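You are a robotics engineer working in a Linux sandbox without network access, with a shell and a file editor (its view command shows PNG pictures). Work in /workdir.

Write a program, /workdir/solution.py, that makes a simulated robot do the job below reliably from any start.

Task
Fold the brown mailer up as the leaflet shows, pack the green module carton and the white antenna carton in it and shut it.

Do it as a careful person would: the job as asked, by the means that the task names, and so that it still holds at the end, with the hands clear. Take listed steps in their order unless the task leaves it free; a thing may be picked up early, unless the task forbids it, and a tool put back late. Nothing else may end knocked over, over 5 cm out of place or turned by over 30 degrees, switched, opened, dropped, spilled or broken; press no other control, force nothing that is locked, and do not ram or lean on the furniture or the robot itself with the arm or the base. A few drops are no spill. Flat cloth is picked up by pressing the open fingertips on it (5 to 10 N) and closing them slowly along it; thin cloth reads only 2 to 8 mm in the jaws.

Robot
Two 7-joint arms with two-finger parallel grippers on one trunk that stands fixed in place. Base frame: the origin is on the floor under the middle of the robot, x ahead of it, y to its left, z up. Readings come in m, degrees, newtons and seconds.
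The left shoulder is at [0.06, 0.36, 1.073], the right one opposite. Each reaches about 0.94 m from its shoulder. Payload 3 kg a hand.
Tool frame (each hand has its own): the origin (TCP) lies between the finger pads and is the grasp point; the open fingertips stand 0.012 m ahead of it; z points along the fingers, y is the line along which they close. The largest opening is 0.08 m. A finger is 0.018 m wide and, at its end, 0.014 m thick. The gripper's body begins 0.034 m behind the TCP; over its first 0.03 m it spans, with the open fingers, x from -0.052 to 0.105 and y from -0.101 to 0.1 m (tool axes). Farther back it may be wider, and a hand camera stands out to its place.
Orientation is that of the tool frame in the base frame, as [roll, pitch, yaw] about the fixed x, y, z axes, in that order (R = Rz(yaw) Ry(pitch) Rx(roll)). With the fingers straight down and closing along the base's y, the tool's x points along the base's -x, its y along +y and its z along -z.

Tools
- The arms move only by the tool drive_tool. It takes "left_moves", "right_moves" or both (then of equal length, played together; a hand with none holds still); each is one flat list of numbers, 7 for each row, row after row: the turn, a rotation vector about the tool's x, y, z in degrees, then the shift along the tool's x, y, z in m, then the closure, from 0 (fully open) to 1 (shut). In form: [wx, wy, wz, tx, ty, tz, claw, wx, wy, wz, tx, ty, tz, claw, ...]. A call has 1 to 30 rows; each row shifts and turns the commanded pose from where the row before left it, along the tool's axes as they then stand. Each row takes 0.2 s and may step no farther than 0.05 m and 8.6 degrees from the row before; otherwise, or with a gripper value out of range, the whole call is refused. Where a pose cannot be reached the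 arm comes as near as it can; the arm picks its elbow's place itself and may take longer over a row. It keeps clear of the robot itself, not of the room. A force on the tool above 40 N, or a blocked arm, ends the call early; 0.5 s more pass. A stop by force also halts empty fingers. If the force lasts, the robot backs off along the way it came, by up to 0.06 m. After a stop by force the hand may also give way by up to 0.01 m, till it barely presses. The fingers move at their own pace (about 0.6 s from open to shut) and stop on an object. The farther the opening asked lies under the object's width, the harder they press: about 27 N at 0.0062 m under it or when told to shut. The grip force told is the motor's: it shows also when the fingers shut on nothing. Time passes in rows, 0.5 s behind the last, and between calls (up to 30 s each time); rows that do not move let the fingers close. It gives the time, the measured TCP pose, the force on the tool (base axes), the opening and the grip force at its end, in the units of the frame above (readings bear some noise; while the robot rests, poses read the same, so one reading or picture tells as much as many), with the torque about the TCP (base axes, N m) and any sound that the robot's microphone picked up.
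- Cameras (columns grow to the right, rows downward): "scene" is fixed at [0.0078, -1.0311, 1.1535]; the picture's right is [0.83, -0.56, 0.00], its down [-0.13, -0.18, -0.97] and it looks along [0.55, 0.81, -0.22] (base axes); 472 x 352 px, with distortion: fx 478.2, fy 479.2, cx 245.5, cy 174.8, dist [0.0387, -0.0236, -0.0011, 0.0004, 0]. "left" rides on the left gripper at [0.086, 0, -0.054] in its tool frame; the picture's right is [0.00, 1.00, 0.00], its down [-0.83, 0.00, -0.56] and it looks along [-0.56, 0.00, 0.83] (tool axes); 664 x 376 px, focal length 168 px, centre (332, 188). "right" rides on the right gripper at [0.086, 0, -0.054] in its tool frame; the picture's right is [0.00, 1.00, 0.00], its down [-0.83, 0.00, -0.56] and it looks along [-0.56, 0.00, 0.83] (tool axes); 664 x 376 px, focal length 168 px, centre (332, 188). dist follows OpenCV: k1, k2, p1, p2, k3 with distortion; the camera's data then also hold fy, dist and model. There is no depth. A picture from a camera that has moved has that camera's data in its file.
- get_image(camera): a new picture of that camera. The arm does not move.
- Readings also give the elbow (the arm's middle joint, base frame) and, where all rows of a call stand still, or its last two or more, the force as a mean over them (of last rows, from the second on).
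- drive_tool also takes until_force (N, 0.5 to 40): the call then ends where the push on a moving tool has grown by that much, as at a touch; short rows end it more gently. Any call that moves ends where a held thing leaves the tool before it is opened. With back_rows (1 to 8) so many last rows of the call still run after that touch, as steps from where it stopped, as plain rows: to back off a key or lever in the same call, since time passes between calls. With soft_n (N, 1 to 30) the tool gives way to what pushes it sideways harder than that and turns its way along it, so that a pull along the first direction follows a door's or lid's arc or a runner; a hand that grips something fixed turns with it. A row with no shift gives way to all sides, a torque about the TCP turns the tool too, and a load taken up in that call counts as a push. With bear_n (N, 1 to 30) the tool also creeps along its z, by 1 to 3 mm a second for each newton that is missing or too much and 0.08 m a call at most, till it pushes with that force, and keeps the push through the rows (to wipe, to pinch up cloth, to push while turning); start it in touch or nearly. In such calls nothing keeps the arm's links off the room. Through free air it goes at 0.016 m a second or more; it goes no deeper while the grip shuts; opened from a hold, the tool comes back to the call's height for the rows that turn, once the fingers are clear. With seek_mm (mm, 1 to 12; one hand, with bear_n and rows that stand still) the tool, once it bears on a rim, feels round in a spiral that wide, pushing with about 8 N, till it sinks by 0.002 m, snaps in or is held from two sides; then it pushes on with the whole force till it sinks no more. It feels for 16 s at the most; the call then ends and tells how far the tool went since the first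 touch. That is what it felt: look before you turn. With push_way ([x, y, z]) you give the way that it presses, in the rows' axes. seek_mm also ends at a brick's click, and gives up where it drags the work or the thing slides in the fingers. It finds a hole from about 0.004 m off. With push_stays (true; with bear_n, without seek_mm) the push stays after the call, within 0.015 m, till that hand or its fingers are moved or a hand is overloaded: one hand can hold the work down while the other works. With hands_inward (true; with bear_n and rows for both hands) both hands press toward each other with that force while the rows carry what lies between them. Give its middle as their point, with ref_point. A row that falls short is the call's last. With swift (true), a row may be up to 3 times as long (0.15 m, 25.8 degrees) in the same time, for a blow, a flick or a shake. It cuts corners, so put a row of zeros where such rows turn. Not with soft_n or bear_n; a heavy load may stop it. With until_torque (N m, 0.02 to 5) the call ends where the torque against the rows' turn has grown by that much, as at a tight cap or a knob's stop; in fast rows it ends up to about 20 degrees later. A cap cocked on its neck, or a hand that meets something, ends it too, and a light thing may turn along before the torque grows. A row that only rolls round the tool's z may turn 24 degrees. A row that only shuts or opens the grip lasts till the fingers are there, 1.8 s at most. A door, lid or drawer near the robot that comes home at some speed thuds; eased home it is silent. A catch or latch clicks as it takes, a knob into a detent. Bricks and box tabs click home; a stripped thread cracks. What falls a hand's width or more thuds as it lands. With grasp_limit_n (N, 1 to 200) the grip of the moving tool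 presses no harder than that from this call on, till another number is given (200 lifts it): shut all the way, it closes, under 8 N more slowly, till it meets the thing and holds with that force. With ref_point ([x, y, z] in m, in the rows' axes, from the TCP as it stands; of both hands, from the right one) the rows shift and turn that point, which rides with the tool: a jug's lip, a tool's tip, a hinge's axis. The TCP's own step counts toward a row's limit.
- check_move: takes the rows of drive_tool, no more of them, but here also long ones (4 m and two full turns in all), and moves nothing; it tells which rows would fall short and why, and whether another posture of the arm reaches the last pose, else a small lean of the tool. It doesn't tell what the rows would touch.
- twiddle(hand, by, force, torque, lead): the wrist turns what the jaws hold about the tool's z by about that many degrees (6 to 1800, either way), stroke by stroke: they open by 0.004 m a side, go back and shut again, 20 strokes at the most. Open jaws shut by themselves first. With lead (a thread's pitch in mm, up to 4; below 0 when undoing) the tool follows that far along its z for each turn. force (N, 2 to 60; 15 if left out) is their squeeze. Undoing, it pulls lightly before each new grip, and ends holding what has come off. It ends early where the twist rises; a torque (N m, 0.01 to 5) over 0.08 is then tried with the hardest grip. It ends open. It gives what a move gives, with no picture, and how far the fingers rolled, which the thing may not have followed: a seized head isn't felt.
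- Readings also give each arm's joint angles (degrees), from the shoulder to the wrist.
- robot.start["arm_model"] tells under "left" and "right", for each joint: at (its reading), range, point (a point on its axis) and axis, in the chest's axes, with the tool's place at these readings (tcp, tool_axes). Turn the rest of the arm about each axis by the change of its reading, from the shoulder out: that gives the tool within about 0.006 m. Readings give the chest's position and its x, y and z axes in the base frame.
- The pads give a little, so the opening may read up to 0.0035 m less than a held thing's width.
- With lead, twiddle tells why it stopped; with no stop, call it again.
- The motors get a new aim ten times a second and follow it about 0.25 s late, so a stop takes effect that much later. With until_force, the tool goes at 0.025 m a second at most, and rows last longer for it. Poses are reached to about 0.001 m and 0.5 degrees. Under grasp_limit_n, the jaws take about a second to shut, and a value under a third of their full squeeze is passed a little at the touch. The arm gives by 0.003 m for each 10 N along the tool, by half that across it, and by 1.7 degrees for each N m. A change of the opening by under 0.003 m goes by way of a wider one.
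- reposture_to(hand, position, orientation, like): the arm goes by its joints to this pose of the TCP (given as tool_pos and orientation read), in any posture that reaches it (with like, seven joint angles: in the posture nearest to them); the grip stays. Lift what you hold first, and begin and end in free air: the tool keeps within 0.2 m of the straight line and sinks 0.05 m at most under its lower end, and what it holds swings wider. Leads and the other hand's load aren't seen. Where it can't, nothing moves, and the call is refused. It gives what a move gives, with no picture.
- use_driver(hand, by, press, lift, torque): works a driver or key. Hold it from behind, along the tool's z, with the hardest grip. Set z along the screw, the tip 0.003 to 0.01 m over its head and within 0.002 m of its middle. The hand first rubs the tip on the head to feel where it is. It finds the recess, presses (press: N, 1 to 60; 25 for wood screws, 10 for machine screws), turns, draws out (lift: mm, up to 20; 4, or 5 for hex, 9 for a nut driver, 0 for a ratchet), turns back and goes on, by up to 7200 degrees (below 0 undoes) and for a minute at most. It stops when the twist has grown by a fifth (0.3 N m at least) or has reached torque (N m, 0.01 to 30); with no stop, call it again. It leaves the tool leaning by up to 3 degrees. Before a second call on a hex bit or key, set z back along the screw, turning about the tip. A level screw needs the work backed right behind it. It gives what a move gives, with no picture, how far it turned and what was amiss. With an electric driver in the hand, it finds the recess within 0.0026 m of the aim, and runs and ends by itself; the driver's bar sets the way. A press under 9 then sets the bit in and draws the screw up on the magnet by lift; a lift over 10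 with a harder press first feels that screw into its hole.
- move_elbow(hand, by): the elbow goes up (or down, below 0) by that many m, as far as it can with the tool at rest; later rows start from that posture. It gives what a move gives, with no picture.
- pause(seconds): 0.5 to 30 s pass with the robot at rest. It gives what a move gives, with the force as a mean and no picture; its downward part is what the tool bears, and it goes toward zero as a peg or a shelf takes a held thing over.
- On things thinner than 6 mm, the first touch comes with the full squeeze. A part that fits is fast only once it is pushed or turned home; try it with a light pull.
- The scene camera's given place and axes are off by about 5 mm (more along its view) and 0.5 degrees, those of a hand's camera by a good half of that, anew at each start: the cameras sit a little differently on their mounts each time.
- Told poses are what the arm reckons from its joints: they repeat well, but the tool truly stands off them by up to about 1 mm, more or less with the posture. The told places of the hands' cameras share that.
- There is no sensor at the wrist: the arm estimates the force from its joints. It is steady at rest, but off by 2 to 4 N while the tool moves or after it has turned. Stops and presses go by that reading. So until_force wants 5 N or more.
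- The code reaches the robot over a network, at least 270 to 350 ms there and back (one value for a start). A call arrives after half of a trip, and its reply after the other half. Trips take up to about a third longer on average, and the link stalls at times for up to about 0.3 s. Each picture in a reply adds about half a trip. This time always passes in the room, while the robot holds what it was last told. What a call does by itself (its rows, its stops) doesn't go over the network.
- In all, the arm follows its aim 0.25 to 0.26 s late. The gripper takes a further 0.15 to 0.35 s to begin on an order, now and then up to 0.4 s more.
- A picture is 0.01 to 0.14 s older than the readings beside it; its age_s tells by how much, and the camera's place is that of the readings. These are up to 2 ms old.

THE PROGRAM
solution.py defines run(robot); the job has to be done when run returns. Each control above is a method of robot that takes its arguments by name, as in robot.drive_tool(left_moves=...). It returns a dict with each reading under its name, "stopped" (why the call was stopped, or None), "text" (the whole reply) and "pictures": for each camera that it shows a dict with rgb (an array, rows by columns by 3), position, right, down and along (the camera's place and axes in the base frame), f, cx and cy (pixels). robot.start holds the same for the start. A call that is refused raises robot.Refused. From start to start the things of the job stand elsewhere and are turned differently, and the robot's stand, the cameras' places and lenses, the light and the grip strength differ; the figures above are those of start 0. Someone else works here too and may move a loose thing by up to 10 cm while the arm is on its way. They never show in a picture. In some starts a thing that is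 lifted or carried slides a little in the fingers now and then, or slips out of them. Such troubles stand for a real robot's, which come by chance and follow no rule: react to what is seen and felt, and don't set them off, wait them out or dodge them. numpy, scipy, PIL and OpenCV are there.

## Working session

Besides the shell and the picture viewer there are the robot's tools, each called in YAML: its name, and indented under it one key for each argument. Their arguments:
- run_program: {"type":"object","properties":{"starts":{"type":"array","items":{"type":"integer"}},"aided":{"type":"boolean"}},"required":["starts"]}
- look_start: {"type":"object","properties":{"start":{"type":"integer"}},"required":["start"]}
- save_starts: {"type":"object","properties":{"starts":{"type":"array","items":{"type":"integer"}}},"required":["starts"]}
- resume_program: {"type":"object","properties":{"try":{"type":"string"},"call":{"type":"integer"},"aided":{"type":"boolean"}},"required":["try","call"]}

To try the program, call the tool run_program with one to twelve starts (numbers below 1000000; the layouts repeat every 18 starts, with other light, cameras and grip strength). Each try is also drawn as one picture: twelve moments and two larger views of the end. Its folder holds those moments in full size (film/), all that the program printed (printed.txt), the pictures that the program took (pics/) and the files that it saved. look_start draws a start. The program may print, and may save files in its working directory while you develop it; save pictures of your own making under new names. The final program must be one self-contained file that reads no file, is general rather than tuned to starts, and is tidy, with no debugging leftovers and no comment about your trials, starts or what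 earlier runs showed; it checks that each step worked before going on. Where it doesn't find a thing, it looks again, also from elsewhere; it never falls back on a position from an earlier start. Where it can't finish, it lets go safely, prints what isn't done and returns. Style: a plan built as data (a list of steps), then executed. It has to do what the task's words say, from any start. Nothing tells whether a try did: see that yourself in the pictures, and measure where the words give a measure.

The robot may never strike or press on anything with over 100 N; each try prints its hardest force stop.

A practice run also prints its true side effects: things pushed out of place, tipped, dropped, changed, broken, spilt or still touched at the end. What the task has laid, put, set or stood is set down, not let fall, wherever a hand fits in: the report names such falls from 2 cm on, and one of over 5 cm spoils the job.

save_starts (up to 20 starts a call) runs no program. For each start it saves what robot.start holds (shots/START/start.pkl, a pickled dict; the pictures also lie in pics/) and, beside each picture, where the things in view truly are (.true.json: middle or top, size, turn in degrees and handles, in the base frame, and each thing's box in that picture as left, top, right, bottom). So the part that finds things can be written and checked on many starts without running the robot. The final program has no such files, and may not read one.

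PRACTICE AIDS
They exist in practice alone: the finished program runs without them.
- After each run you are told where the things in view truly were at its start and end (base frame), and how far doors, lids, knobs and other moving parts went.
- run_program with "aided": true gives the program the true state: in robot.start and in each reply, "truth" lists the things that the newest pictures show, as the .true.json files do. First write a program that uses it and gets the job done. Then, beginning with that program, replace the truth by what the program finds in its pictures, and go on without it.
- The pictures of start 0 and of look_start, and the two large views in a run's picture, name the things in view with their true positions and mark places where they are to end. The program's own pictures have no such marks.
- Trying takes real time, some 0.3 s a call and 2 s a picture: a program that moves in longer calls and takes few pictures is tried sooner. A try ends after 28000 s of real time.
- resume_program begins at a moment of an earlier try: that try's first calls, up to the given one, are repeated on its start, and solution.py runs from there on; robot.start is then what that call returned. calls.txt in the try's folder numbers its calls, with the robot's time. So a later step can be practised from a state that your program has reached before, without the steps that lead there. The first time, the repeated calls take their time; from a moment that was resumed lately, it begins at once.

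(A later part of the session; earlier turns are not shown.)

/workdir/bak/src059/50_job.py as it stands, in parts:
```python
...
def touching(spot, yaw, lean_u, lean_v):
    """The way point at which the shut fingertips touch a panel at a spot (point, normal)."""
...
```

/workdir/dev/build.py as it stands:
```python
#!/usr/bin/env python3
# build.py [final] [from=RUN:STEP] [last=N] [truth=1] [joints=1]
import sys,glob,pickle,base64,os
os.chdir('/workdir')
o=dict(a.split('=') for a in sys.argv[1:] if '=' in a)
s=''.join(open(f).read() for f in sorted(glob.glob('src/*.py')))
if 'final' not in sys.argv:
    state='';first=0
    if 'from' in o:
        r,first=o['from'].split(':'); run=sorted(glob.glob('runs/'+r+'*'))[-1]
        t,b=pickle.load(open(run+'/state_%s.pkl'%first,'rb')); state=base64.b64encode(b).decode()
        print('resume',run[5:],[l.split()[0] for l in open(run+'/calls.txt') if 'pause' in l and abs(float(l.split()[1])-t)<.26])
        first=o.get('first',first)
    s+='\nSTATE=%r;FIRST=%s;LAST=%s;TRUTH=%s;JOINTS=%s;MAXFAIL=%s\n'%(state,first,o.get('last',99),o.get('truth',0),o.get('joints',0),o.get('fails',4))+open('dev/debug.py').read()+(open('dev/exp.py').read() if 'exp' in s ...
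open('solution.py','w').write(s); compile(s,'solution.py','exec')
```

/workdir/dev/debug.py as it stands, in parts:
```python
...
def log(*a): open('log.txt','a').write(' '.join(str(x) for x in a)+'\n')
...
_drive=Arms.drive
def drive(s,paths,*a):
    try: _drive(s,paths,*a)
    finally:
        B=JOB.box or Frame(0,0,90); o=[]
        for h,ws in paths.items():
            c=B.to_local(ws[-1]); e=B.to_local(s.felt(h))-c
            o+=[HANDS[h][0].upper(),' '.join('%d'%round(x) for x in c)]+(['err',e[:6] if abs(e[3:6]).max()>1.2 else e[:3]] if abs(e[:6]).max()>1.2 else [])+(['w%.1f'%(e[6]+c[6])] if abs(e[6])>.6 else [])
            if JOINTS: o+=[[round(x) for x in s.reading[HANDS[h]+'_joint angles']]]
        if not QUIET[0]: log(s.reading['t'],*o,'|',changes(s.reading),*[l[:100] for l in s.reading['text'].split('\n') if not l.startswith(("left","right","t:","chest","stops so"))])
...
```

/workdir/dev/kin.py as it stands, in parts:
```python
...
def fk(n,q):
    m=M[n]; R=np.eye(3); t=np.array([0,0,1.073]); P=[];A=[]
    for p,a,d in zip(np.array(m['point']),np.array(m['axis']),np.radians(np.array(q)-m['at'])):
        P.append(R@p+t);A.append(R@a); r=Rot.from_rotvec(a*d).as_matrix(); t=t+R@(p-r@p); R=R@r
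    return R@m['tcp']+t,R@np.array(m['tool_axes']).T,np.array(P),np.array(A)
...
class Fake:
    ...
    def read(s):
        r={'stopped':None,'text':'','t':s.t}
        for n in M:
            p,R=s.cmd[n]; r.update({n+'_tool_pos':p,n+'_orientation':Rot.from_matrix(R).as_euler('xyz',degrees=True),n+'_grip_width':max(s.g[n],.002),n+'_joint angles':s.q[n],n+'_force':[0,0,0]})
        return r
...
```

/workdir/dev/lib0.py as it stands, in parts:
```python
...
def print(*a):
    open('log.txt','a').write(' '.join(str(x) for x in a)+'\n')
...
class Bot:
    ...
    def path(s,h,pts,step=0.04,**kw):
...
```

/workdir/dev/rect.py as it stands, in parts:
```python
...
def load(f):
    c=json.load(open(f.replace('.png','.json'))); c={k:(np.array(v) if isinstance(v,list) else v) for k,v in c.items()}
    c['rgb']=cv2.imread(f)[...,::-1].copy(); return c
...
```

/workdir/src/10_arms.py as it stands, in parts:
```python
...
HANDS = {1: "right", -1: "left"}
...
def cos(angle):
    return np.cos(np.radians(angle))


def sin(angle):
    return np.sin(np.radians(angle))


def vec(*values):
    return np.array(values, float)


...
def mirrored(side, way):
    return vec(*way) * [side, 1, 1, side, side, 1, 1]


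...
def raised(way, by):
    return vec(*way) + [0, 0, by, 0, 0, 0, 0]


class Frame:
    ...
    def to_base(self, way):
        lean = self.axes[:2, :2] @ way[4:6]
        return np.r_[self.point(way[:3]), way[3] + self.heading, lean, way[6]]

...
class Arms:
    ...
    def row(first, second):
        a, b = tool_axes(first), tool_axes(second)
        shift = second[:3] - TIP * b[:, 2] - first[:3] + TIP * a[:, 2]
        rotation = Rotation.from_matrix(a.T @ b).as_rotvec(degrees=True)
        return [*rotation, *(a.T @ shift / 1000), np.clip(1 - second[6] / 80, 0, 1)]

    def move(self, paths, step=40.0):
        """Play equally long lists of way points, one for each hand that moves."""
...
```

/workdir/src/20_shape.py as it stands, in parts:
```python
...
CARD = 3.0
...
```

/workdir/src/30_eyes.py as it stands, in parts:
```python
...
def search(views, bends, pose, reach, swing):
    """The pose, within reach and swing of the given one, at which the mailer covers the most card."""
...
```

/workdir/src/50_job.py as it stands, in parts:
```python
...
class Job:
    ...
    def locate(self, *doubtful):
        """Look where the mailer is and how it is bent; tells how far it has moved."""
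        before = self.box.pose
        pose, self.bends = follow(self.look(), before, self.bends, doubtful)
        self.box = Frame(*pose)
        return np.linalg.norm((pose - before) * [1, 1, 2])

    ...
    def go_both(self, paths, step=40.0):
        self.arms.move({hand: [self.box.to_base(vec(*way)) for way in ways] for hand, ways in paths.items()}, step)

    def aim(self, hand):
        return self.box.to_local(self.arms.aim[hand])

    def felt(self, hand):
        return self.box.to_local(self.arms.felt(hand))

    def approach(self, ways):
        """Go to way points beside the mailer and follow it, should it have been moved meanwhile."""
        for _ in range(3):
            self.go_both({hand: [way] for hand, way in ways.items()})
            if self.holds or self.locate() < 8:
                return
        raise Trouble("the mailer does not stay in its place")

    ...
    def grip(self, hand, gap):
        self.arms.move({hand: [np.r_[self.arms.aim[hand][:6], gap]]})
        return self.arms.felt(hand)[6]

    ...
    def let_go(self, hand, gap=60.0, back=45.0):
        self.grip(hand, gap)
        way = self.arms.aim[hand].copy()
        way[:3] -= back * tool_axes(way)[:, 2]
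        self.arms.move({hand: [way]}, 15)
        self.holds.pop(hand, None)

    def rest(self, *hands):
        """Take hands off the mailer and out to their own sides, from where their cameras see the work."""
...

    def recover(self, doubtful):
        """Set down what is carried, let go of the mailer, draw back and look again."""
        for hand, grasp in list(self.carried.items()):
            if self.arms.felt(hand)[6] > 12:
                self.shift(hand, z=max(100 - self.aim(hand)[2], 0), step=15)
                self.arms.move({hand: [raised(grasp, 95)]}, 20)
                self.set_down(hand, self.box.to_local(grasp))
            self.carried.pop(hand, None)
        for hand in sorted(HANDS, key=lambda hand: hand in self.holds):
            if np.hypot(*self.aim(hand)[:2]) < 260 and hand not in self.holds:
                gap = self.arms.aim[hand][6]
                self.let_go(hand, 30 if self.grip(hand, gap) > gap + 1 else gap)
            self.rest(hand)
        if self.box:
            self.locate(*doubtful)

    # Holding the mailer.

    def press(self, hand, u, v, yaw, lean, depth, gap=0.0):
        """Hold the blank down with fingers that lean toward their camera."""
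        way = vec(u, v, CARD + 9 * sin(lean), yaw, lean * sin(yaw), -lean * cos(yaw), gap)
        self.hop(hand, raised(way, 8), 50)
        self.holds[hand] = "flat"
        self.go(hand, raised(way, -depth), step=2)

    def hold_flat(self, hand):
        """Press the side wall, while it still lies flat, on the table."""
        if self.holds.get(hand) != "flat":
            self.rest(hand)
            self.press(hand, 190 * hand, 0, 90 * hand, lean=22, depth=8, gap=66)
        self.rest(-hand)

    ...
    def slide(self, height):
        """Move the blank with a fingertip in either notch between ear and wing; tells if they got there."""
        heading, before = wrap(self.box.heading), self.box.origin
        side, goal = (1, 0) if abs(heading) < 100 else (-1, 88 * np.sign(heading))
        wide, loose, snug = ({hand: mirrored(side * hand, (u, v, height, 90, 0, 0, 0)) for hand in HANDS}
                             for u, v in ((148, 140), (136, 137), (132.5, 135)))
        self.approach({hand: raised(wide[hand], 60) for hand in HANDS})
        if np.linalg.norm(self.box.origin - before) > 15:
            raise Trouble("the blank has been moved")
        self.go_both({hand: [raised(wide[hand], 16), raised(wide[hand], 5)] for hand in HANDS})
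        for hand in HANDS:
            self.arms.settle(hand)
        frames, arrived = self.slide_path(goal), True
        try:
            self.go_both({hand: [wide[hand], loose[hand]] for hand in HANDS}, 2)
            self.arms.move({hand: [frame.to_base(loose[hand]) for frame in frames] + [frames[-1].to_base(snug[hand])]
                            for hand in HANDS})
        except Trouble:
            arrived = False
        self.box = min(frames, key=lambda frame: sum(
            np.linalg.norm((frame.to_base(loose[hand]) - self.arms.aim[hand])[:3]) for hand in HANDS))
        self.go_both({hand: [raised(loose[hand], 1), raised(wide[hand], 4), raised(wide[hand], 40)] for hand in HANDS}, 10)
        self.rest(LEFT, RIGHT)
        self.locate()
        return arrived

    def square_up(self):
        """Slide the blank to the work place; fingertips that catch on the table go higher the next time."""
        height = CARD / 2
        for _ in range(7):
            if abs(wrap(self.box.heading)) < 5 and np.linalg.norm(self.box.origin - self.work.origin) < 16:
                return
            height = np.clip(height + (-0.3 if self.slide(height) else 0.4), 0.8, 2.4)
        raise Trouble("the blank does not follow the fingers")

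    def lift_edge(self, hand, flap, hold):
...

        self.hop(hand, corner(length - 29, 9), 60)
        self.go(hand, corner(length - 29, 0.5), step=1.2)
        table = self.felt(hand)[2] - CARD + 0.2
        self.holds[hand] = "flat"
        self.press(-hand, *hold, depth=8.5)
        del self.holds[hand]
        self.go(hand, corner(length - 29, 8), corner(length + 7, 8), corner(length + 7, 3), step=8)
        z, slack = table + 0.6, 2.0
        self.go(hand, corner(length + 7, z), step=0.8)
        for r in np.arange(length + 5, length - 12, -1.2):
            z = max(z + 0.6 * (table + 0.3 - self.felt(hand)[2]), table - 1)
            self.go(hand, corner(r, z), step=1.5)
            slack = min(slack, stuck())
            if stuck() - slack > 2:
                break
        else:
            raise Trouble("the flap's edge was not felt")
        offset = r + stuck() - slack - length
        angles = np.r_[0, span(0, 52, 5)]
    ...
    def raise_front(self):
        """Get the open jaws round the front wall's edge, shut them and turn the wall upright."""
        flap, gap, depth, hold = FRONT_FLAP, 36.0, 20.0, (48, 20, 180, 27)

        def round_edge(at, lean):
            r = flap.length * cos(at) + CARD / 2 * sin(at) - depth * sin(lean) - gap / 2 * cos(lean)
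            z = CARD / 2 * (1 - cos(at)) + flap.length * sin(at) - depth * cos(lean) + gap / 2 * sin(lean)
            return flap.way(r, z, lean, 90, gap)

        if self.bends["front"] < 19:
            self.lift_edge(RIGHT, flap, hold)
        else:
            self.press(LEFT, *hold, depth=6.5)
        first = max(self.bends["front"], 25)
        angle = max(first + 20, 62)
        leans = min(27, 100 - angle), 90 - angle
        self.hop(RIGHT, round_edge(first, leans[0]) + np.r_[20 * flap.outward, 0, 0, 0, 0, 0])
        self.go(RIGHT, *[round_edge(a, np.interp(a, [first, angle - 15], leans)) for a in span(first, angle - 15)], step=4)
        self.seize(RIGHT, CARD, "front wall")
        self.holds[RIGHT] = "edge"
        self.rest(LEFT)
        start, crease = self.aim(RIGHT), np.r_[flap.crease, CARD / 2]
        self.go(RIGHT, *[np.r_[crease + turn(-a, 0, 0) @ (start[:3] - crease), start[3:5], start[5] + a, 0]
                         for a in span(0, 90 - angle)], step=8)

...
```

```bash
cd /workdir && cat > dev/guard.py <<'E'
import sys; sys.path.insert(0,'/workdir/dev')
from kin import *
def skel(n,q):
    x,X,P,A=fk(n,q); P=P*1000; x=x*1000; T=lambda *c:x+X@c
    return {'fore':(P[3],P[4]),'w':(P[4],P[6]),'j7':(P[6],T(0,0,-100)),'body':(T(0,-70,-70),T(0,70,-70)),'fing':(T(0,0,-50),x),'cam':(T(0,0,-80),T(86,0,-54))}
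def pairs(ql,qr):
    t=np.linspace(0,1,12)[:,None]; a={k:p+t*(q-p) for k,(p,q) in skel('left',ql).items()}; b={k:p+t*(q-p) for k,(p,q) in skel('right',qr).items()}
    return {(k,m):np.linalg.norm(p[:,None]-q[None],axis=-1).min() for k,p in a.items() for m,q in b.items()}
if __name__=='__main__':
    T=sum((pickle.load(open(f,'rb')) for f in glob.glob('/workdir/runs/064*/trips.pkl')),[])+[('meet',[32, 46, 9, 98, 12, 58, -150], [56, 15, -8, 150, 14, 16, 35])]
    print(fk('left',[0]*7)[2]*1000)
    for t in T:
        if 'meet' not in t[0]: print(t[0][:120]); continue
        print(*['%s-%s %d'%(*k,v) for k,v in sorted(pairs(t[1],t[2]).items(),key=lambda x:x[1])[:4]],sep=' | ')
E
python3 dev/guard.py
```

```text
[[  60.   360.  1073. ]
 [  60.   360.  1073. ]
 [  59.9  360.  1389. ]
 [ 142.5  360.  1389. ]
 [  59.9  360.  1773. ]
 [  59.9  360.  1773. ]
 [ -28.1  360.  1880. ]]
body-body 59 | cam-body 62 | body-fing 71 | w-body 72
stopped in row 14 (right hand): the force on the tool passed its limit at 47 N (the readings are from after the stop) (h
stopped in row 19 (right hand): the force on the tool passed its limit at 56 N (the readings are from after the stop) (h
stopped in row 22 (right hand): the force on the tool passed its limit at 47 N (the readings are from after the stop) (h
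body-body 62 | fing-body 69 | cam-body 79 | w-body 90
stopped in row 20 (right hand): the force on the tool passed its limit at 46 N (the readings are from after the stop) (h
body-fing 61 | body-body 73 | body-cam 86 | fing-fing 87
stopped in row 19 (right hand): the force on the tool passed its limit at 48 N (the readings are from after the stop) (h
stopped in row 20 (right hand): the force on the tool passed its limit at 42 N (the readings are from after the stop) (h
body-body 69 | body-fing 71 | body-cam 83 | fing-fing 84
stopped in row 22 (left hand): the force on the tool passed its limit at 40 N (the readings are from after the stop) (ha
stopped in row 21 (right hand): the force on the tool passed its limit at 40 N (the readings are from after the stop) (h
body-body 132 | body-fing 146 | body-cam 150 | body-w 155
body-body 89 | fing-fing 121 | body-cam 130 | fing-body 130
stopped in row 24 (right hand): the force on the tool passed its limit at 43 N (the readings are from after the stop) (h
fing-fing 56 | body-fing 64 | cam-fing 70 | j7-fing 84
fing-fing 83 | body-fing 89 | body-body 90 | w-body 94
fing-fing 83 | body-fing 112 | cam-fing 117 | fing-body 117
body-body 62 | cam-body 106 | cam-cam 111 | cam-w 114
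body-fing 57 | body-body 95 | w-fing 105 | j7-fing 105
stopped in row 14 (left hand): the force on the tool passed its limit at 59 N (the readings are from after the stop) (ha
stopped in row 17 (left hand): the force on the tool passed its limit at 46 N (the readings are from after the stop) (ha
stopped in row 20 (left hand): the force on the tool passed its limit at 55 N (the readings are from after the stop) (ha
body-fing 65 | body-body 112 | cam-fing 118 | w-fing 121
body-body 97 | body-fing 101 | body-cam 103 | cam-body 103
stopped in row 21 (right hand): the force on the tool passed its limit at 49 N (the readings are from after the stop) (h
stopped in row 20 (right hand): the force on the tool passed its limit at 50 N (the readings are from after the stop) (h
body-fing 73 | body-body 85 | body-cam 106 | body-w 121
body-fing 83 | body-body 92 | fing-fing 108 | cam-fing 119
body-fing 55 | w-body 110 | j7-fing 112 | w-fing 112
stopped in row 26 (right hand): the force on the tool passed its limit at 41 N (the readings are from after the stop) (h
stopped in row 22 (left hand): the force on the tool passed its limit at 54 N (the readings are from after the stop) (ha
stopped in row 27 (right hand): the force on the tool passed its limit at 44 N (the readings are from after the stop) (h
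body-fing 79 | j7-body 87 | w-body 87 | fing-fing 94
body-body 68 | fing-fing 69 | w-body 80 | j7-body 80
stopped in row 21 (right hand): the force on the tool passed its limit at 56 N (the readings are from after the stop) (h
body-fing 102 | cam-body 108 | body-body 119 | body-cam 125
body-fing 62 | body-body 103 | w-body 111 | j7-body 111
body-fing 77 | body-body 87 | body-cam 95 | body-w 108
body-body 69 | body-fing 107 | fing-fing 114 | body-cam 119
body-body 132 | body-fing 167 | fing-fing 168 | w-body 168
body-fing 63 | body-body 85 | w-body 108 | body-cam 111
body-fing 67 | body-body 83 | body-cam 106 | cam-fing 115
fing-fing 84 | w-body 90 | body-cam 91 | body-body 92
body-fing 72 | body-body 86 | fing-fing 91 | cam-fing 97
stopped in row 16 (right hand): the force on the tool passed its limit at 50 N (the readings are from after the stop) (h
fing-fing 132 | body-fing 156 | cam-fing 160 | w-w 160
```

```bash
cd /workdir && cat > /tmp/g2.py <<'E'
import sys; sys.path.insert(0,'/workdir/dev')
from guard import *
T=sum((pickle.load(open(f,'rb')) for f in glob.glob('/workdir/runs/064*/trips.pkl')),[])+[('meet',[32, 46, 9, 98, 12, 58, -150], [56, 15, -8, 150, 14, 16, 35])]
def seg(a,b,c,d):
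    t=np.linspace(0,1,25)[:,None]; return np.linalg.norm((a+t*(b-a))[:,None]-(c+t*(d-c))[None],axis=-1).min()
for t in T:
    (x,X,P,A),(y,Y,Q,B)=fk('left',t[1]),fk('right',t[2]); x,y,P,Q=x*1e3,y*1e3,P*1e3,Q*1e3
    print('M' if 'meet' in t[0] else 'F','%d %d %d %d'%(np.linalg.norm(P[4]-Q[4]),seg(P[4],x,Q[4],y),min(seg(P[3],P[4],Q[4],y),seg(Q[3],Q[4],P[4],x)),seg(P[6],x,Q[6],y)),end=' | ')
E
python3 /tmp/g2.py
```

```text
M 257 128 227 126 | F 339 180 311 180 | F 333 140 238 139 | F 318 128 274 128 | M 248 138 237 129 | F 263 111 231 111 | M 266 86 213 87 | F 298 137 268 137 | F 341 144 289 144 | M 309 84 235 84 | F 326 135 271 135 | F 275 107 251 107 | M 231 173 222 174 | M 226 121 212 121 | F 240 56 210 56 | M 212 47 161 56 | M 253 83 207 83 | M 222 83 198 83 | M 225 162 221 158 | M 219 133 190 105 | F 281 183 271 183 | F 333 200 306 196 | F 336 114 264 113 | M 255 138 197 121 | M 238 160 214 138 | F 301 125 242 126 | F 311 122 249 118 | M 317 154 242 135 | M 287 107 215 108 | M 291 133 199 112 | F 214 61 196 61 | F 297 101 244 101 | F 294 49 221 49 | M 221 99 183 93 | M 266 73 217 69 | F 266 152 241 138 | M 252 141 228 141 | M 244 148 209 129 | M 197 119 193 119 | M 281 114 233 114 | M 256 156 210 168 | M 285 128 228 125 | M 272 140 223 125 | M 232 83 202 84 | M 280 78 176 91 | F 312 174 293 174 | M 242 130 211 132 | 
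```

```bash
cd /workdir
python3 - <<'E'
p='/workdir/src/50_job.py'; s=open(p).read()
s=s.replace('''        side, goal = (1, 0) if abs(heading) < 100 else (-1, 88 * np.sign(heading))
        wide, loose, snug = ({hand: mirrored(side * hand, (u, v, height, 90, 0, 0, 0)) for hand in HANDS}
                             for u, v in ((148, 140), (136, 137), (132.5, 135)))
''','''        # The blank lags a few degrees behind the fingers.
        side, goal = (1, -np.clip(heading, -3.5, 3.5)) if abs(heading) < 100 else (-1, 86 * np.sign(heading))
        wide, loose = ({hand: mirrored(side * hand, (u, v, height, 90, 0, 0, 0)) for hand in HANDS}
                       for u, v in ((146, 139), (136, 137)))
''')
s=s.replace('''            self.arms.move({hand: [frame.to_base(loose[hand]) for frame in frames] + [frames[-1].to_base(snug[hand])]
                            for hand in HANDS})
''','''            self.arms.move({hand: [frame.to_base(loose[hand]) for frame in frames] for hand in HANDS})
''')
s=s.replace('''        self.go_both({hand: [raised(loose[hand], 1), raised(wide[hand], 4), raised(wide[hand], 40)] for hand in HANDS}, 10)
''','''        self.go_both({hand: [raised(loose[hand], 1), raised(wide[hand], 12), raised(wide[hand], 40)] for hand in HANDS}, 8)
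''')
s=s.replace("np.linalg.norm(self.box.origin - self.work.origin) < 16:","np.all(np.abs(self.box.pose - self.work.pose)[:2] < (14, 25)):")
s=s.replace('''    def press(self, hand, u, v, yaw, lean, depth, gap=0.0):
        """Hold the blank down with fingers that lean toward their camera."""
        way = vec(u, v, CARD + 9 * sin(lean), yaw, lean * sin(yaw), -lean * cos(yaw), gap)
''','''    def press(self, hand, u, v, yaw, lean_u, lean_v, depth, gap=0.0):
        """Hold the blank down with the fingertips."""
        way = touching((vec(u, v, CARD), vec(0, 0, 1)), yaw, lean_u, lean_v) + [0, 0, 0, 0, 0, 0, gap]
''')
s=s.replace("self.press(hand, 190 * hand, 0, 90 * hand, lean=22, depth=8, gap=66)","self.press(hand, 190 * hand, 0, 90 * hand, 22 * hand, 0, depth=8, gap=66)")
s=s.replace("(48, 20, 180, 27)","(66, 20, 180, -14, 29)")
s=s.replace('''        z, slack = table + 0.6, 2.0''','''        z, slack = table + 1.0, 2.0''')
s=s.replace("z = max(z + 0.6 * (table + 0.3 - self.felt(hand)[2]), table - 1)","z = max(z + 0.6 * (table + 0.8 - self.felt(hand)[2]), table)")
a=s.index("        for hand in sorted(HANDS, key=lambda hand: hand in self.holds):"); b=s.index("    # Holding the mailer.")
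s=s[:a]+'''        for hand in sorted(HANDS, key=lambda hand: hand in self.holds, reverse=holder_first):
            if np.hypot(*self.aim(hand)[:2]) < 260 and hand not in self.holds:
                gap = self.arms.aim[hand][6]
                self.let_go(hand, 30 if self.grip(hand, gap) > gap + 1 else gap)
            self.rest(hand)
        self.locate(*doubtful)

'''+s[b:]
s=s.replace('''    def recover(self, doubtful):
        """Set down what is carried, let go of the mailer, draw back and look again."""
''','''    def recover(self, doubtful, holder_first):
        """Set down what is carried, let go of the mailer, draw back and look again."""
        if self.box is None:
            return
''')
open(p,'w').write(s)
p='/workdir/src/90_run.py'; s=open(p).read()
s=s.replace('''            for _ in range(3):
                try:
                    job.recover(step.panels)''','''            for holder_first in (False, True, False, True):
                try:
                    job.recover(step.panels, holder_first)''')
open(p,'w').write(s)
p='/workdir/dev/debug.py'; s=open(p).read()
s=s.replace('''def drive(s,paths,*a):
''','''def guard(s,paths):
    h=next(iter(paths)); ws=paths[h]; o=paths.get(-h,[s.aim[-h]])[-1]
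    if min(np.linalg.norm((w-o)[:2]) for w in ws)>260 or (len(ws)==2 and np.linalg.norm((ws[0]-ws[1])[:3])<3): return
    n=min(ws,key=lambda w:np.linalg.norm((w-o)[:2])); d=np.r_[(o-n)[:2]/np.linalg.norm((o-n)[:2]),0,0,0,0,0]; bad=[]
    for k in (24,12):
        P={**paths,h:[ws[0]]+[w+k*d for w in ws[1:]]}
        t=s.robot.check_move(**{HANDS[g]+'_moves':[float(x) for a,b in zip(W,W[1:]) for x in s.row(a,b)] for g,W in P.items()})['text']
        if 'meet' not in t: break
        bad=[k,re.search(r'row \\d+',t)[0],len(ws)-1]
    if bad: log('   GUARD',s.reading['t'],*bad)
def drive(s,paths,*a):
    if GUARD: guard(s,paths)
''')
open(p,'w').write(s)
p='/workdir/dev/build.py'; s=open(p).read()
s=s.replace("s+='\\nSTATE=","s+='\\nGUARD=%s'%o.get('guard',0)+'\\nSTATE=")
open(p,'w').write(s)
E
python3 dev/build.py truth=1 fails=3 guard=1; python3 dev/dry.py 420 470
```

```text
420.0 753 4:11rJ4 s4 | 5:16lJ7 | 6:29rJ7 | 7:17rJ4 | 8:16rJ4 | 9:8rJ4 | 10:16lJ4 | 11:8lJ4 | 12:17rJ4 | 14:15rJ4 | 15:15lJ4 | 16:12lJ4 | 17:12rJ4 | 18:17lJ4 s6 | 19:16lJ4 s6 | 20:16rJ4 s6 | 21:25lJ4
470.0 751 4:16rJ4 | 5:18lJ7 | 6:27rJ7 | 7:22rJ4 | 8:25rJ4 | 9:14rJ4 | 10:25lJ4 | 11:14lJ4 | 12:25rJ4 | 14:24rJ4 | 15:24lJ4 | 16:21lJ4 | 17:21rJ4 | 18:23lJ4 | 19:22lJ4 | 20:22rJ4 | 21:31rJ4
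```

run_program:
  starts: [0,1,3,4]
  aided: true

```text
start 0: the program ran to its end; ended at 740 s after 454 calls; force stops 1, the hardest at 43 N; side effects: none; picture: runs/065_start0/film.png
truly, at the start (base frame, m): brown mailer middle [0.443, 0.05, 0.741], turned -77.0 degrees; green module carton middle [0.665, 0.307, 0.749], turned -151.0 degrees; brown mailer inside top [0.447, 0.051, 0.743], turned -77.0 degrees; white antenna carton middle [0.76, -0.343, 0.749], turned 175.0 degrees; brown mailer left lid wing middle [0.597, 0.201, 0.741], turned to 0.0 degrees (shut 90.0, open 0.0); brown mailer left back ear middle [0.503, 0.19, 0.741], turned to 0.0 degrees (shut 90.0, open 0.0); green test plug middle [0.609, -0.61, 0.746], turned 90.0 degrees; green test plug middle [0.609, -0.57, 0.746], turned 90.0 degrees; brown mailer lid middle [0.622, 0.093, 0.741], turned to -0.0 degrees (shut 90.0, open 0.0); brown mailer back wall middle [0.533, 0.072, 0.741], turned to -0.0 degrees (shut 90.0, open 0.0); brown mailer left outer wall middle [0.413, 0.176, 0.741], turned to 0.0 degrees (shut 90.0, open 0.0); yellow test plug middle [0.609, -0.55, 0.746], turned 90.0 degrees; brown mailer left wall top middle [0.404, 0.21, 0.741], turned to 0.0 degrees (shut 90.0, open 0.0); brown mailer left inner wall middle [0.396, 0.244, 0.741], turned to 0.0 degrees (shut 90.0, open 0.0); brown mailer tuck flap middle [0.708, 0.113, 0.741], turned to -0.0 degrees (shut 90.0, open 0.0); yellow test plug middle [0.609, -0.51, 0.746], turned 90.0 degrees
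truly, at the end (base frame, m): brown mailer middle [0.536, -0.222, 0.741], turned -86.0 degrees; green module carton middle [0.665, 0.307, 0.749], turned -151.0 degrees; brown mailer inside top [0.54, -0.222, 0.743], turned -86.0 degrees; white antenna carton middle [0.76, -0.343, 0.749], turned 175.0 degrees; brown mailer right lid wing middle [0.611, -0.319, 0.864], turned to 52.0 degrees (shut 90.0, open 0.0); brown mailer tuck flap middle [0.63, -0.216, 0.949], turned to 1.0 degrees (shut 90.0, open 0.0); brown mailer lid middle [0.622, -0.216, 0.861], turned to 12.2 degrees (shut 90.0, open 0.0); brown mailer right back ear middle [0.586, -0.313, 0.779], turned to 92.7 degrees (shut 90.0, open 0.0); brown mailer right front ear middle [0.508, -0.318, 0.772], turned to 92.5 degrees (shut 90.0, open 0.0); brown mailer right inner wall middle [0.548, -0.401, 0.788], turned to 25.6 degrees (shut 90.0, open 0.0); brown mailer back wall middle [0.607, -0.218, 0.772], turned to 72.3 degrees (shut 90.0, open 0.0); brown mailer right outer wall middle [0.544, -0.351, 0.749], turned to 13.5 degrees (shut 90.0, open 0.0); brown mailer right wall top middle [0.547, -0.384, 0.758], turned to 23.9 degrees (shut 90.0, open 0.0); brown mailer front wall middle [0.474, -0.227, 0.773], turned to 90.4 degrees (shut 90.0, open 0.0); brown mailer left lid wing middle [0.611, -0.107, 0.863], turned to 9.5 degrees (shut 90.0, open 0.0); brown mailer left back ear middle [0.574, -0.128, 0.779], turned to 96.1 degrees (shut 90.0, open 0.0)
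truly, parts that move: brown mailer left lid wing turns from 90 (shut) to 0 (open) degrees: 0 at the start, -1.4 to 26.4 on the way, 9.5 at the end; brown mailer left back ear turns from 90 (shut) to 0 (open) degrees: 0 at the start, -44.2 to 171.9 on the way, 96.1 at the end; brown mailer lid turns from 90 (shut) to 0 (open) degrees: -0 at the start, -1.7 to 30.9 on the way, 12.2 at the end; brown mailer back wall turns from 90 (shut) to 0 (open) degrees: -0 at the start, -0 to 152 on the way, 72.3 at the end; brown mailer left outer wall turns from 90 (shut) to 0 (open) degrees: 0 at the start, -4.6 to 3.2 on the way, 0.2 at the end; brown mailer left wall top turns from 90 (shut) to 0 (open) degrees: 0 at the start, -0.6 to 2.8 on the way, 0.2 at the end; brown mailer left inner wall turns from 90 (shut) to 0 (open) degrees: 0 at the start, 0 to 2.6 on the way, 0.4 at the end; brown mailer tuck flap turns from 90 (shut) to 0 (open) degrees: -0 at the start, -0 to 3.3 on the way, 1 at the end
Trouble in 'lock the right side wall': the mailer does not stay in its place
Trouble in 'lock the right side wall': stopped in row 10 (right hand): the force on the tool passed its limit at 43 N (the readings are from after the stop); the commanded pose is now the measured one
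Trouble in drawing back: left hand out of reach, approached as far as the arm can: row 1 (row 1: the arm can't take that pose from this posture; short by 0.0 m and 4.0 degrees)
Trouble in 'lock the right side wall': the panel stands at 12 degrees

start 1: the program ran to its end; ended at 566 s after 338 calls; force stops 1, the hardest at 40 N; side effects: trial box lid is still touched; trial box left dust is still touched; picture: runs/065_start1/film.png
truly, at the start (base frame, m): brown mailer middle [0.418, -0.086, 0.741], turned -128.0 degrees; green module carton middle [0.541, 0.238, 0.749], turned -109.0 degrees; brown mailer inside top [0.421, -0.088, 0.743], turned -128.0 degrees; white antenna carton middle [0.549, -0.38, 0.749], turned -175.0 degrees; brown mailer right lid wing middle [0.497, -0.287, 0.741], turned to 0.0 degrees (shut 90.0, open 0.0); mailer leaflet middle [0.848, 0.081, 0.873], turned -89.0 degrees; brown mailer tuck flap middle [0.633, -0.253, 0.741], turned to -0.0 degrees (shut 90.0, open 0.0); brown mailer lid middle [0.564, -0.199, 0.741], turned to 0.0 degrees (shut 90.0, open 0.0); brown mailer right back ear middle [0.415, -0.239, 0.741], turned to 0.0 degrees (shut 90.0, open 0.0); brown mailer back wall middle [0.492, -0.143, 0.741], turned to -0.0 degrees (shut 90.0, open 0.0); red test plug middle [0.559, -0.5, 0.746], turned 90.0 degrees; brown mailer left inner wall middle [0.541, 0.071, 0.741], turned to 0.0 degrees (shut 90.0, open 0.0); brown mailer left lid wing middle [0.632, -0.113, 0.741], turned to 0.0 degrees (shut 90.0, open 0.0); brown mailer left wall top middle [0.52, 0.044, 0.741], turned to 0.0 degrees (shut 90.0, open 0.0); red test plug middle [0.559, -0.54, 0.746], turned 90.0 degrees; brown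 mailer right outer wall middle [0.338, -0.188, 0.741], turned to 0.0 degrees (shut 90.0, open 0.0)
truly, at the end (base frame, m): brown mailer middle [0.47, -0.288, 0.741], turned -147.0 degrees; green module carton middle [0.575, 0.316, 0.749], turned 0.0 degrees; white antenna carton middle [0.571, -0.418, 0.749], turned -127.0 degrees; brown mailer left front ear middle [0.524, -0.202, 0.778], turned to 96.1 degrees (shut 90.0, open 0.0); brown mailer left lid wing middle [0.548, -0.257, 0.854], turned to 101.5 degrees (shut 90.0, open 0.0); brown mailer tuck flap middle [0.475, -0.296, 0.944], turned to 1.4 degrees (shut 90.0, open 0.0); brown mailer front wall middle [0.432, -0.23, 0.772], turned to 75.6 degrees (shut 90.0, open 0.0); brown mailer lid middle [0.491, -0.321, 0.861], turned to 17.1 degrees (shut 90.0, open 0.0); brown mailer left back ear middle [0.565, -0.265, 0.771], turned to 96.7 degrees (shut 90.0, open 0.0); brown mailer left outer wall middle [0.579, -0.217, 0.742], turned to 0.0 degrees (shut 90.0, open 0.0); brown mailer left wall top middle [0.608, -0.198, 0.742], turned to 0.1 degrees (shut 90.0, open 0.0); brown mailer back wall middle [0.503, -0.338, 0.773], turned to 92.2 degrees (shut 90.0, open 0.0); brown mailer right front ear middle [0.37, -0.302, 0.778], turned to 96.3 degrees (shut 90.0, open 0.0); brown mailer left inner wall middle [0.637, -0.179, 0.742], turned to 0.3 degrees (shut 90.0, open 0.0); brown mailer right lid wing middle [0.396, -0.362, 0.856], turned to 50.6 degrees (shut 90.0, open 0.0); brown mailer right back ear middle [0.411, -0.366, 0.771], turned to 96.4 degrees (shut 90.0, open 0.0)
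truly, parts that move: brown mailer right lid wing turns from 90 (shut) to 0 (open) degrees: 0 at the start, 0 to 78.2 on the way, 50.6 at the end; brown mailer tuck flap turns from 90 (shut) to 0 (open) degrees: -0 at the start, -0 to 2.5 on the way, 1.4 at the end; brown mailer lid turns from 90 (shut) to 0 (open) degrees: 0 at the start, -1.7 to 29.6 on the way, 17.1 at the end; brown mailer right back ear turns from 90 (shut) to 0 (open) degrees: 0 at the start, -42.9 to 172 on the way, 96.4 at the end; brown mailer back wall turns from 90 (shut) to 0 (open) degrees: -0 at the start, -0 to 151.6 on the way, 92.2 at the end; brown mailer left inner wall turns from 90 (shut) to 0 (open) degrees: 0 at the start, 0 to 2.6 on the way, 0.3 at the end; brown mailer left lid wing turns from 90 (shut) to 0 (open) degrees: 0 at the start, -1.5 to 134.2 on the way, 101.5 at the end; brown mailer left wall top turns from 90 (shut) to 0 (open) degrees: 0 at the start, -0.6 to 2.7 on the way, 0.1 at the end
Trouble in 'lock the right side wall': stopped in row 8 (left hand): the force on the tool passed its limit at 40 N (the readings are from after the stop); the commanded pose is now the measured one
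Trouble in 'lock the right side wall': the mailer does not stay in its place
Trouble in 'lock the right side wall': the mailer does not stay in its place

start 3: the program ran to its end; ended at 662 s after 390 calls; force stops 1, the hardest at 45 N; side effects: trial box front is still touched; trial box right inner is still touched; picture: runs/065_start3/film.png
truly, at the start (base frame, m): brown mailer middle [0.592, -0.002, 0.741], turned 101.0 degrees; green module carton middle [0.584, 0.344, 0.749], turned 135.0 degrees; brown mailer inside top [0.588, -0.003, 0.743], turned 101.0 degrees; white antenna carton middle [0.583, -0.358, 0.749], turned 163.0 degrees; brown mailer right inner wall middle [0.554, 0.194, 0.741], turned to 0.0 degrees (shut 90.0, open 0.0); brown mailer right wall top middle [0.561, 0.16, 0.741], turned to 0.0 degrees (shut 90.0, open 0.0); blue test plug middle [0.659, 0.455, 0.746], turned 90.0 degrees; brown mailer left inner wall middle [0.63, -0.198, 0.741], turned to 0.0 degrees (shut 90.0, open 0.0); brown mailer left wall top middle [0.624, -0.164, 0.741], turned to 0.0 degrees (shut 90.0, open 0.0); brown mailer right outer wall middle [0.568, 0.126, 0.741], turned to 0.0 degrees (shut 90.0, open 0.0); brown mailer left outer wall middle [0.617, -0.13, 0.741], turned to 0.0 degrees (shut 90.0, open 0.0); brown mailer right front ear middle [0.659, 0.136, 0.741], turned to -0.0 degrees (shut 90.0, open 0.0); blue test plug middle [0.659, 0.495, 0.746], turned 90.0 degrees; brown mailer left back ear middle [0.525, -0.14, 0.741], turned to 0.0 degrees (shut 90.0, open 0.0); grey test plug middle [0.659, 0.515, 0.746], turned 90.0 degrees; brown mailer left front ear middle [0.706, -0.105, 0.741], turned to -0.0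 degrees (shut 90.0, open 0.0)
truly, at the end (base frame, m): brown mailer middle [0.522, -0.196, 0.741], turned -111.0 degrees; green module carton middle [0.584, 0.344, 0.749], turned 135.0 degrees; white antenna carton middle [0.586, -0.36, 0.749], turned 164.0 degrees; brown mailer right wall top middle [0.489, -0.284, 0.807], turned to 50.7 degrees (shut 90.0, open 0.0); brown mailer right inner wall middle [0.501, -0.253, 0.805], turned to 45.6 degrees (shut 90.0, open 0.0); brown mailer right outer wall middle [0.488, -0.288, 0.773], turned to 91.0 degrees (shut 90.0, open 0.0); brown mailer left front ear middle [0.522, -0.098, 0.772], turned to 97.2 degrees (shut 90.0, open 0.0); brown mailer right front ear middle [0.459, -0.263, 0.772], turned to 110.5 degrees (shut 90.0, open 0.0); brown mailer right back ear middle [0.534, -0.292, 0.777], turned to 110.8 degrees (shut 90.0, open 0.0); brown mailer front wall middle [0.465, -0.174, 0.773], turned to 90.0 degrees (shut 90.0, open 0.0); brown mailer right lid wing middle [0.545, -0.313, 0.864], turned to 51.8 degrees (shut 90.0, open 0.0); brown mailer left outer wall middle [0.568, -0.074, 0.742], turned to 0.1 degrees (shut 90.0, open 0.0); brown mailer left back ear middle [0.595, -0.126, 0.778], turned to 97.1 degrees (shut 90.0, open 0.0); brown mailer back wall middle [0.588, -0.221, 0.772], turned to 74.6 degrees (shut 90.0, open 0.0); brown mailer lid middle [0.598, -0.225, 0.862], turned to 12.8 degrees (shut 90.0, open 0.0); brown mailer left wall top middle [0.58, -0.042, 0.742], turned to 0.1 degrees (shut 90.0, open 0.0)
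truly, parts that move: brown mailer right inner wall turns from 90 (shut) to 0 (open) degrees: 0 at the start, 0 to 52.8 on the way, 45.6 at the end; brown mailer right wall top turns from 90 (shut) to 0 (open) degrees: 0 at the start, -0.5 to 51 on the way, 50.7 at the end; brown mailer left inner wall turns from 90 (shut) to 0 (open) degrees: 0 at the start, 0 to 3.6 on the way, 0.4 at the end; brown mailer left wall top turns from 90 (shut) to 0 (open) degrees: 0 at the start, -0.5 to 3.5 on the way, 0.1 at the end; brown mailer right outer wall turns from 90 (shut) to 0 (open) degrees: 0 at the start, -0.1 to 91.1 on the way, 91 at the end; brown mailer left outer wall turns from 90 (shut) to 0 (open) degrees: 0 at the start, -5.5 to 2 on the way, 0.1 at the end; brown mailer right front ear turns from 90 (shut) to 0 (open) degrees: -0 at the start, -45.4 to 172 on the way, 110.5 at the end; brown mailer left back ear turns from 90 (shut) to 0 (open) degrees: 0 at the start, -45.1 to 172 on the way, 97.1 at the end
Trouble in 'raise the front wall': the flap's edge slipped off the fingers
Trouble in 'raise the front wall': the flap's edge slipped off the fingers
Trouble in 'lock the right side wall': the mailer does not stay in its place

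start 4: the program ran to its end; ended at 625 s after 381 calls; force stops 1, the hardest at 43 N; side effects: trial box flap is still touched; picture: runs/065_start4/film.png
truly, at the start (base frame, m): brown mailer middle [0.577, 0.027, 0.741], turned -69.0 degrees; green module carton middle [0.687, 0.487, 0.749], turned 143.0 degrees; brown mailer inside top [0.581, 0.028, 0.743], turned -69.0 degrees; white antenna carton middle [0.8, -0.237, 0.749], turned 121.0 degrees; brown mailer right inner wall middle [0.648, -0.159, 0.741], turned to 0.0 degrees (shut 90.0, open 0.0); brown mailer right wall top middle [0.636, -0.127, 0.741], turned to 0.0 degrees (shut 90.0, open 0.0); brown mailer right outer wall middle [0.624, -0.095, 0.741], turned to 0.0 degrees (shut 90.0, open 0.0); brown mailer right front ear middle [0.535, -0.12, 0.741], turned to -0.0 degrees (shut 90.0, open 0.0); brown mailer right back ear middle [0.707, -0.055, 0.741], turned to 0.0 degrees (shut 90.0, open 0.0); brown mailer front wall middle [0.491, -0.006, 0.741], turned to 0.0 degrees (shut 90.0, open 0.0); brown mailer right lid wing middle [0.79, -0.01, 0.741], turned to 0.0 degrees (shut 90.0, open 0.0); red test plug middle [0.709, -0.4, 0.746], turned 90.0 degrees; brown mailer back wall middle [0.664, 0.06, 0.741], turned to -0.0 degrees (shut 90.0, open 0.0); red test plug middle [0.709, -0.44, 0.746], turned 90.0 degrees; yellow test plug middle [0.709, -0.46, 0.746], turned 90.0 degrees; brown mailer lid middle [0.75, 0.093, 0.741], turned to -0.0 degrees (shut 90.0, open 0.0)
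truly, at the end (base frame, m): brown mailer middle [0.383, 0.39, 0.717], turned -55.0 degrees; green module carton middle [0.687, 0.487, 0.749], turned 143.0 degrees; white antenna carton middle [0.8, -0.237, 0.749], turned 121.0 degrees; brown mailer right outer wall middle [0.391, 0.338, 0.806], turned to 89.6 degrees (shut 90.0, open 0.0); brown mailer right inner wall middle [0.388, 0.342, 0.8], turned to 85.1 degrees (shut 90.0, open 0.0); brown mailer right wall top middle [0.362, 0.34, 0.817], turned to 94.2 degrees (shut 90.0, open 0.0); brown mailer right lid wing middle [0.327, 0.354, 0.863], turned to 8.2 degrees (shut 90.0, open 0.0); brown mailer back wall middle [0.369, 0.442, 0.76], turned to 91.2 degrees (shut 90.0, open 0.0); brown mailer front wall middle [0.34, 0.338, 0.701], turned to 89.9 degrees (shut 90.0, open 0.0); brown mailer lid middle [0.287, 0.416, 0.781], turned to 29.2 degrees (shut 90.0, open 0.0); blue test plug middle [0.709, 0.555, 0.746], turned 90.0 degrees; red test lead middle [0.831, -0.42, 0.743]; yellow test lead middle [0.831, -0.48, 0.743]; blue test plug middle [0.709, 0.595, 0.746], turned 90.0 degrees; brown mailer left back ear middle [0.33, 0.468, 0.675], turned to 94.9 degrees (shut 90.0, open 0.0); brown mailer tuck flap middle [0.208, 0.377, 0.793], turned to 1.4 degrees (shut 90.0, open 0.0)
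truly, parts that move: brown mailer right inner wall turns from 90 (shut) to 0 (open) degrees: 0 at the start, -0.1 to 109.7 on the way, 85.1 at the end; brown mailer right wall top turns from 90 (shut) to 0 (open) degrees: 0 at the start, -0.6 to 98 on the way, 94.2 at the end; brown mailer right outer wall turns from 90 (shut) to 0 (open) degrees: 0 at the start, 0 to 90.4 on the way, 89.6 at the end; brown mailer right front ear turns from 90 (shut) to 0 (open) degrees: -0 at the start, -47 to 172 on the way, 89.5 at the end; brown mailer right back ear turns from 90 (shut) to 0 (open) degrees: 0 at the start, -45.2 to 172 on the way, 89.6 at the end; brown mailer front wall turns from 90 (shut) to 0 (open) degrees: 0 at the start, -4.6 to 153 on the way, 89.9 at the end; brown mailer right lid wing turns from 90 (shut) to 0 (open) degrees: 0 at the start, -1.5 to 26.7 on the way, 8.2 at the end; brown mailer back wall turns from 90 (shut) to 0 (open) degrees: -0 at the start, -0.5 to 152.2 on the way, 91.2 at the end
Trouble in 'lock the left side wall': the mailer does not stay in its place
Trouble in 'lock the left side wall': the mailer does not stay in its place
Trouble in 'lock the left side wall': stopped in row 6 (left hand): the force on the tool passed its limit at 43 N (the readings are from after the stop) (hand on the other arm); the commanded pose is now the measured one
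Trouble in drawing back: a hand was held back
Trouble in drawing back: the mailer is not seen as it should be
Trouble in drawing back: the mailer is not seen as it should be
Trouble in drawing back: the mailer is not seen as it should be
Not done: lock the left side wall; pack the green module carton; pack the white antenna carton; fold the tuck flap; fold the right wing; fold the left wing; shut the lid; end
```

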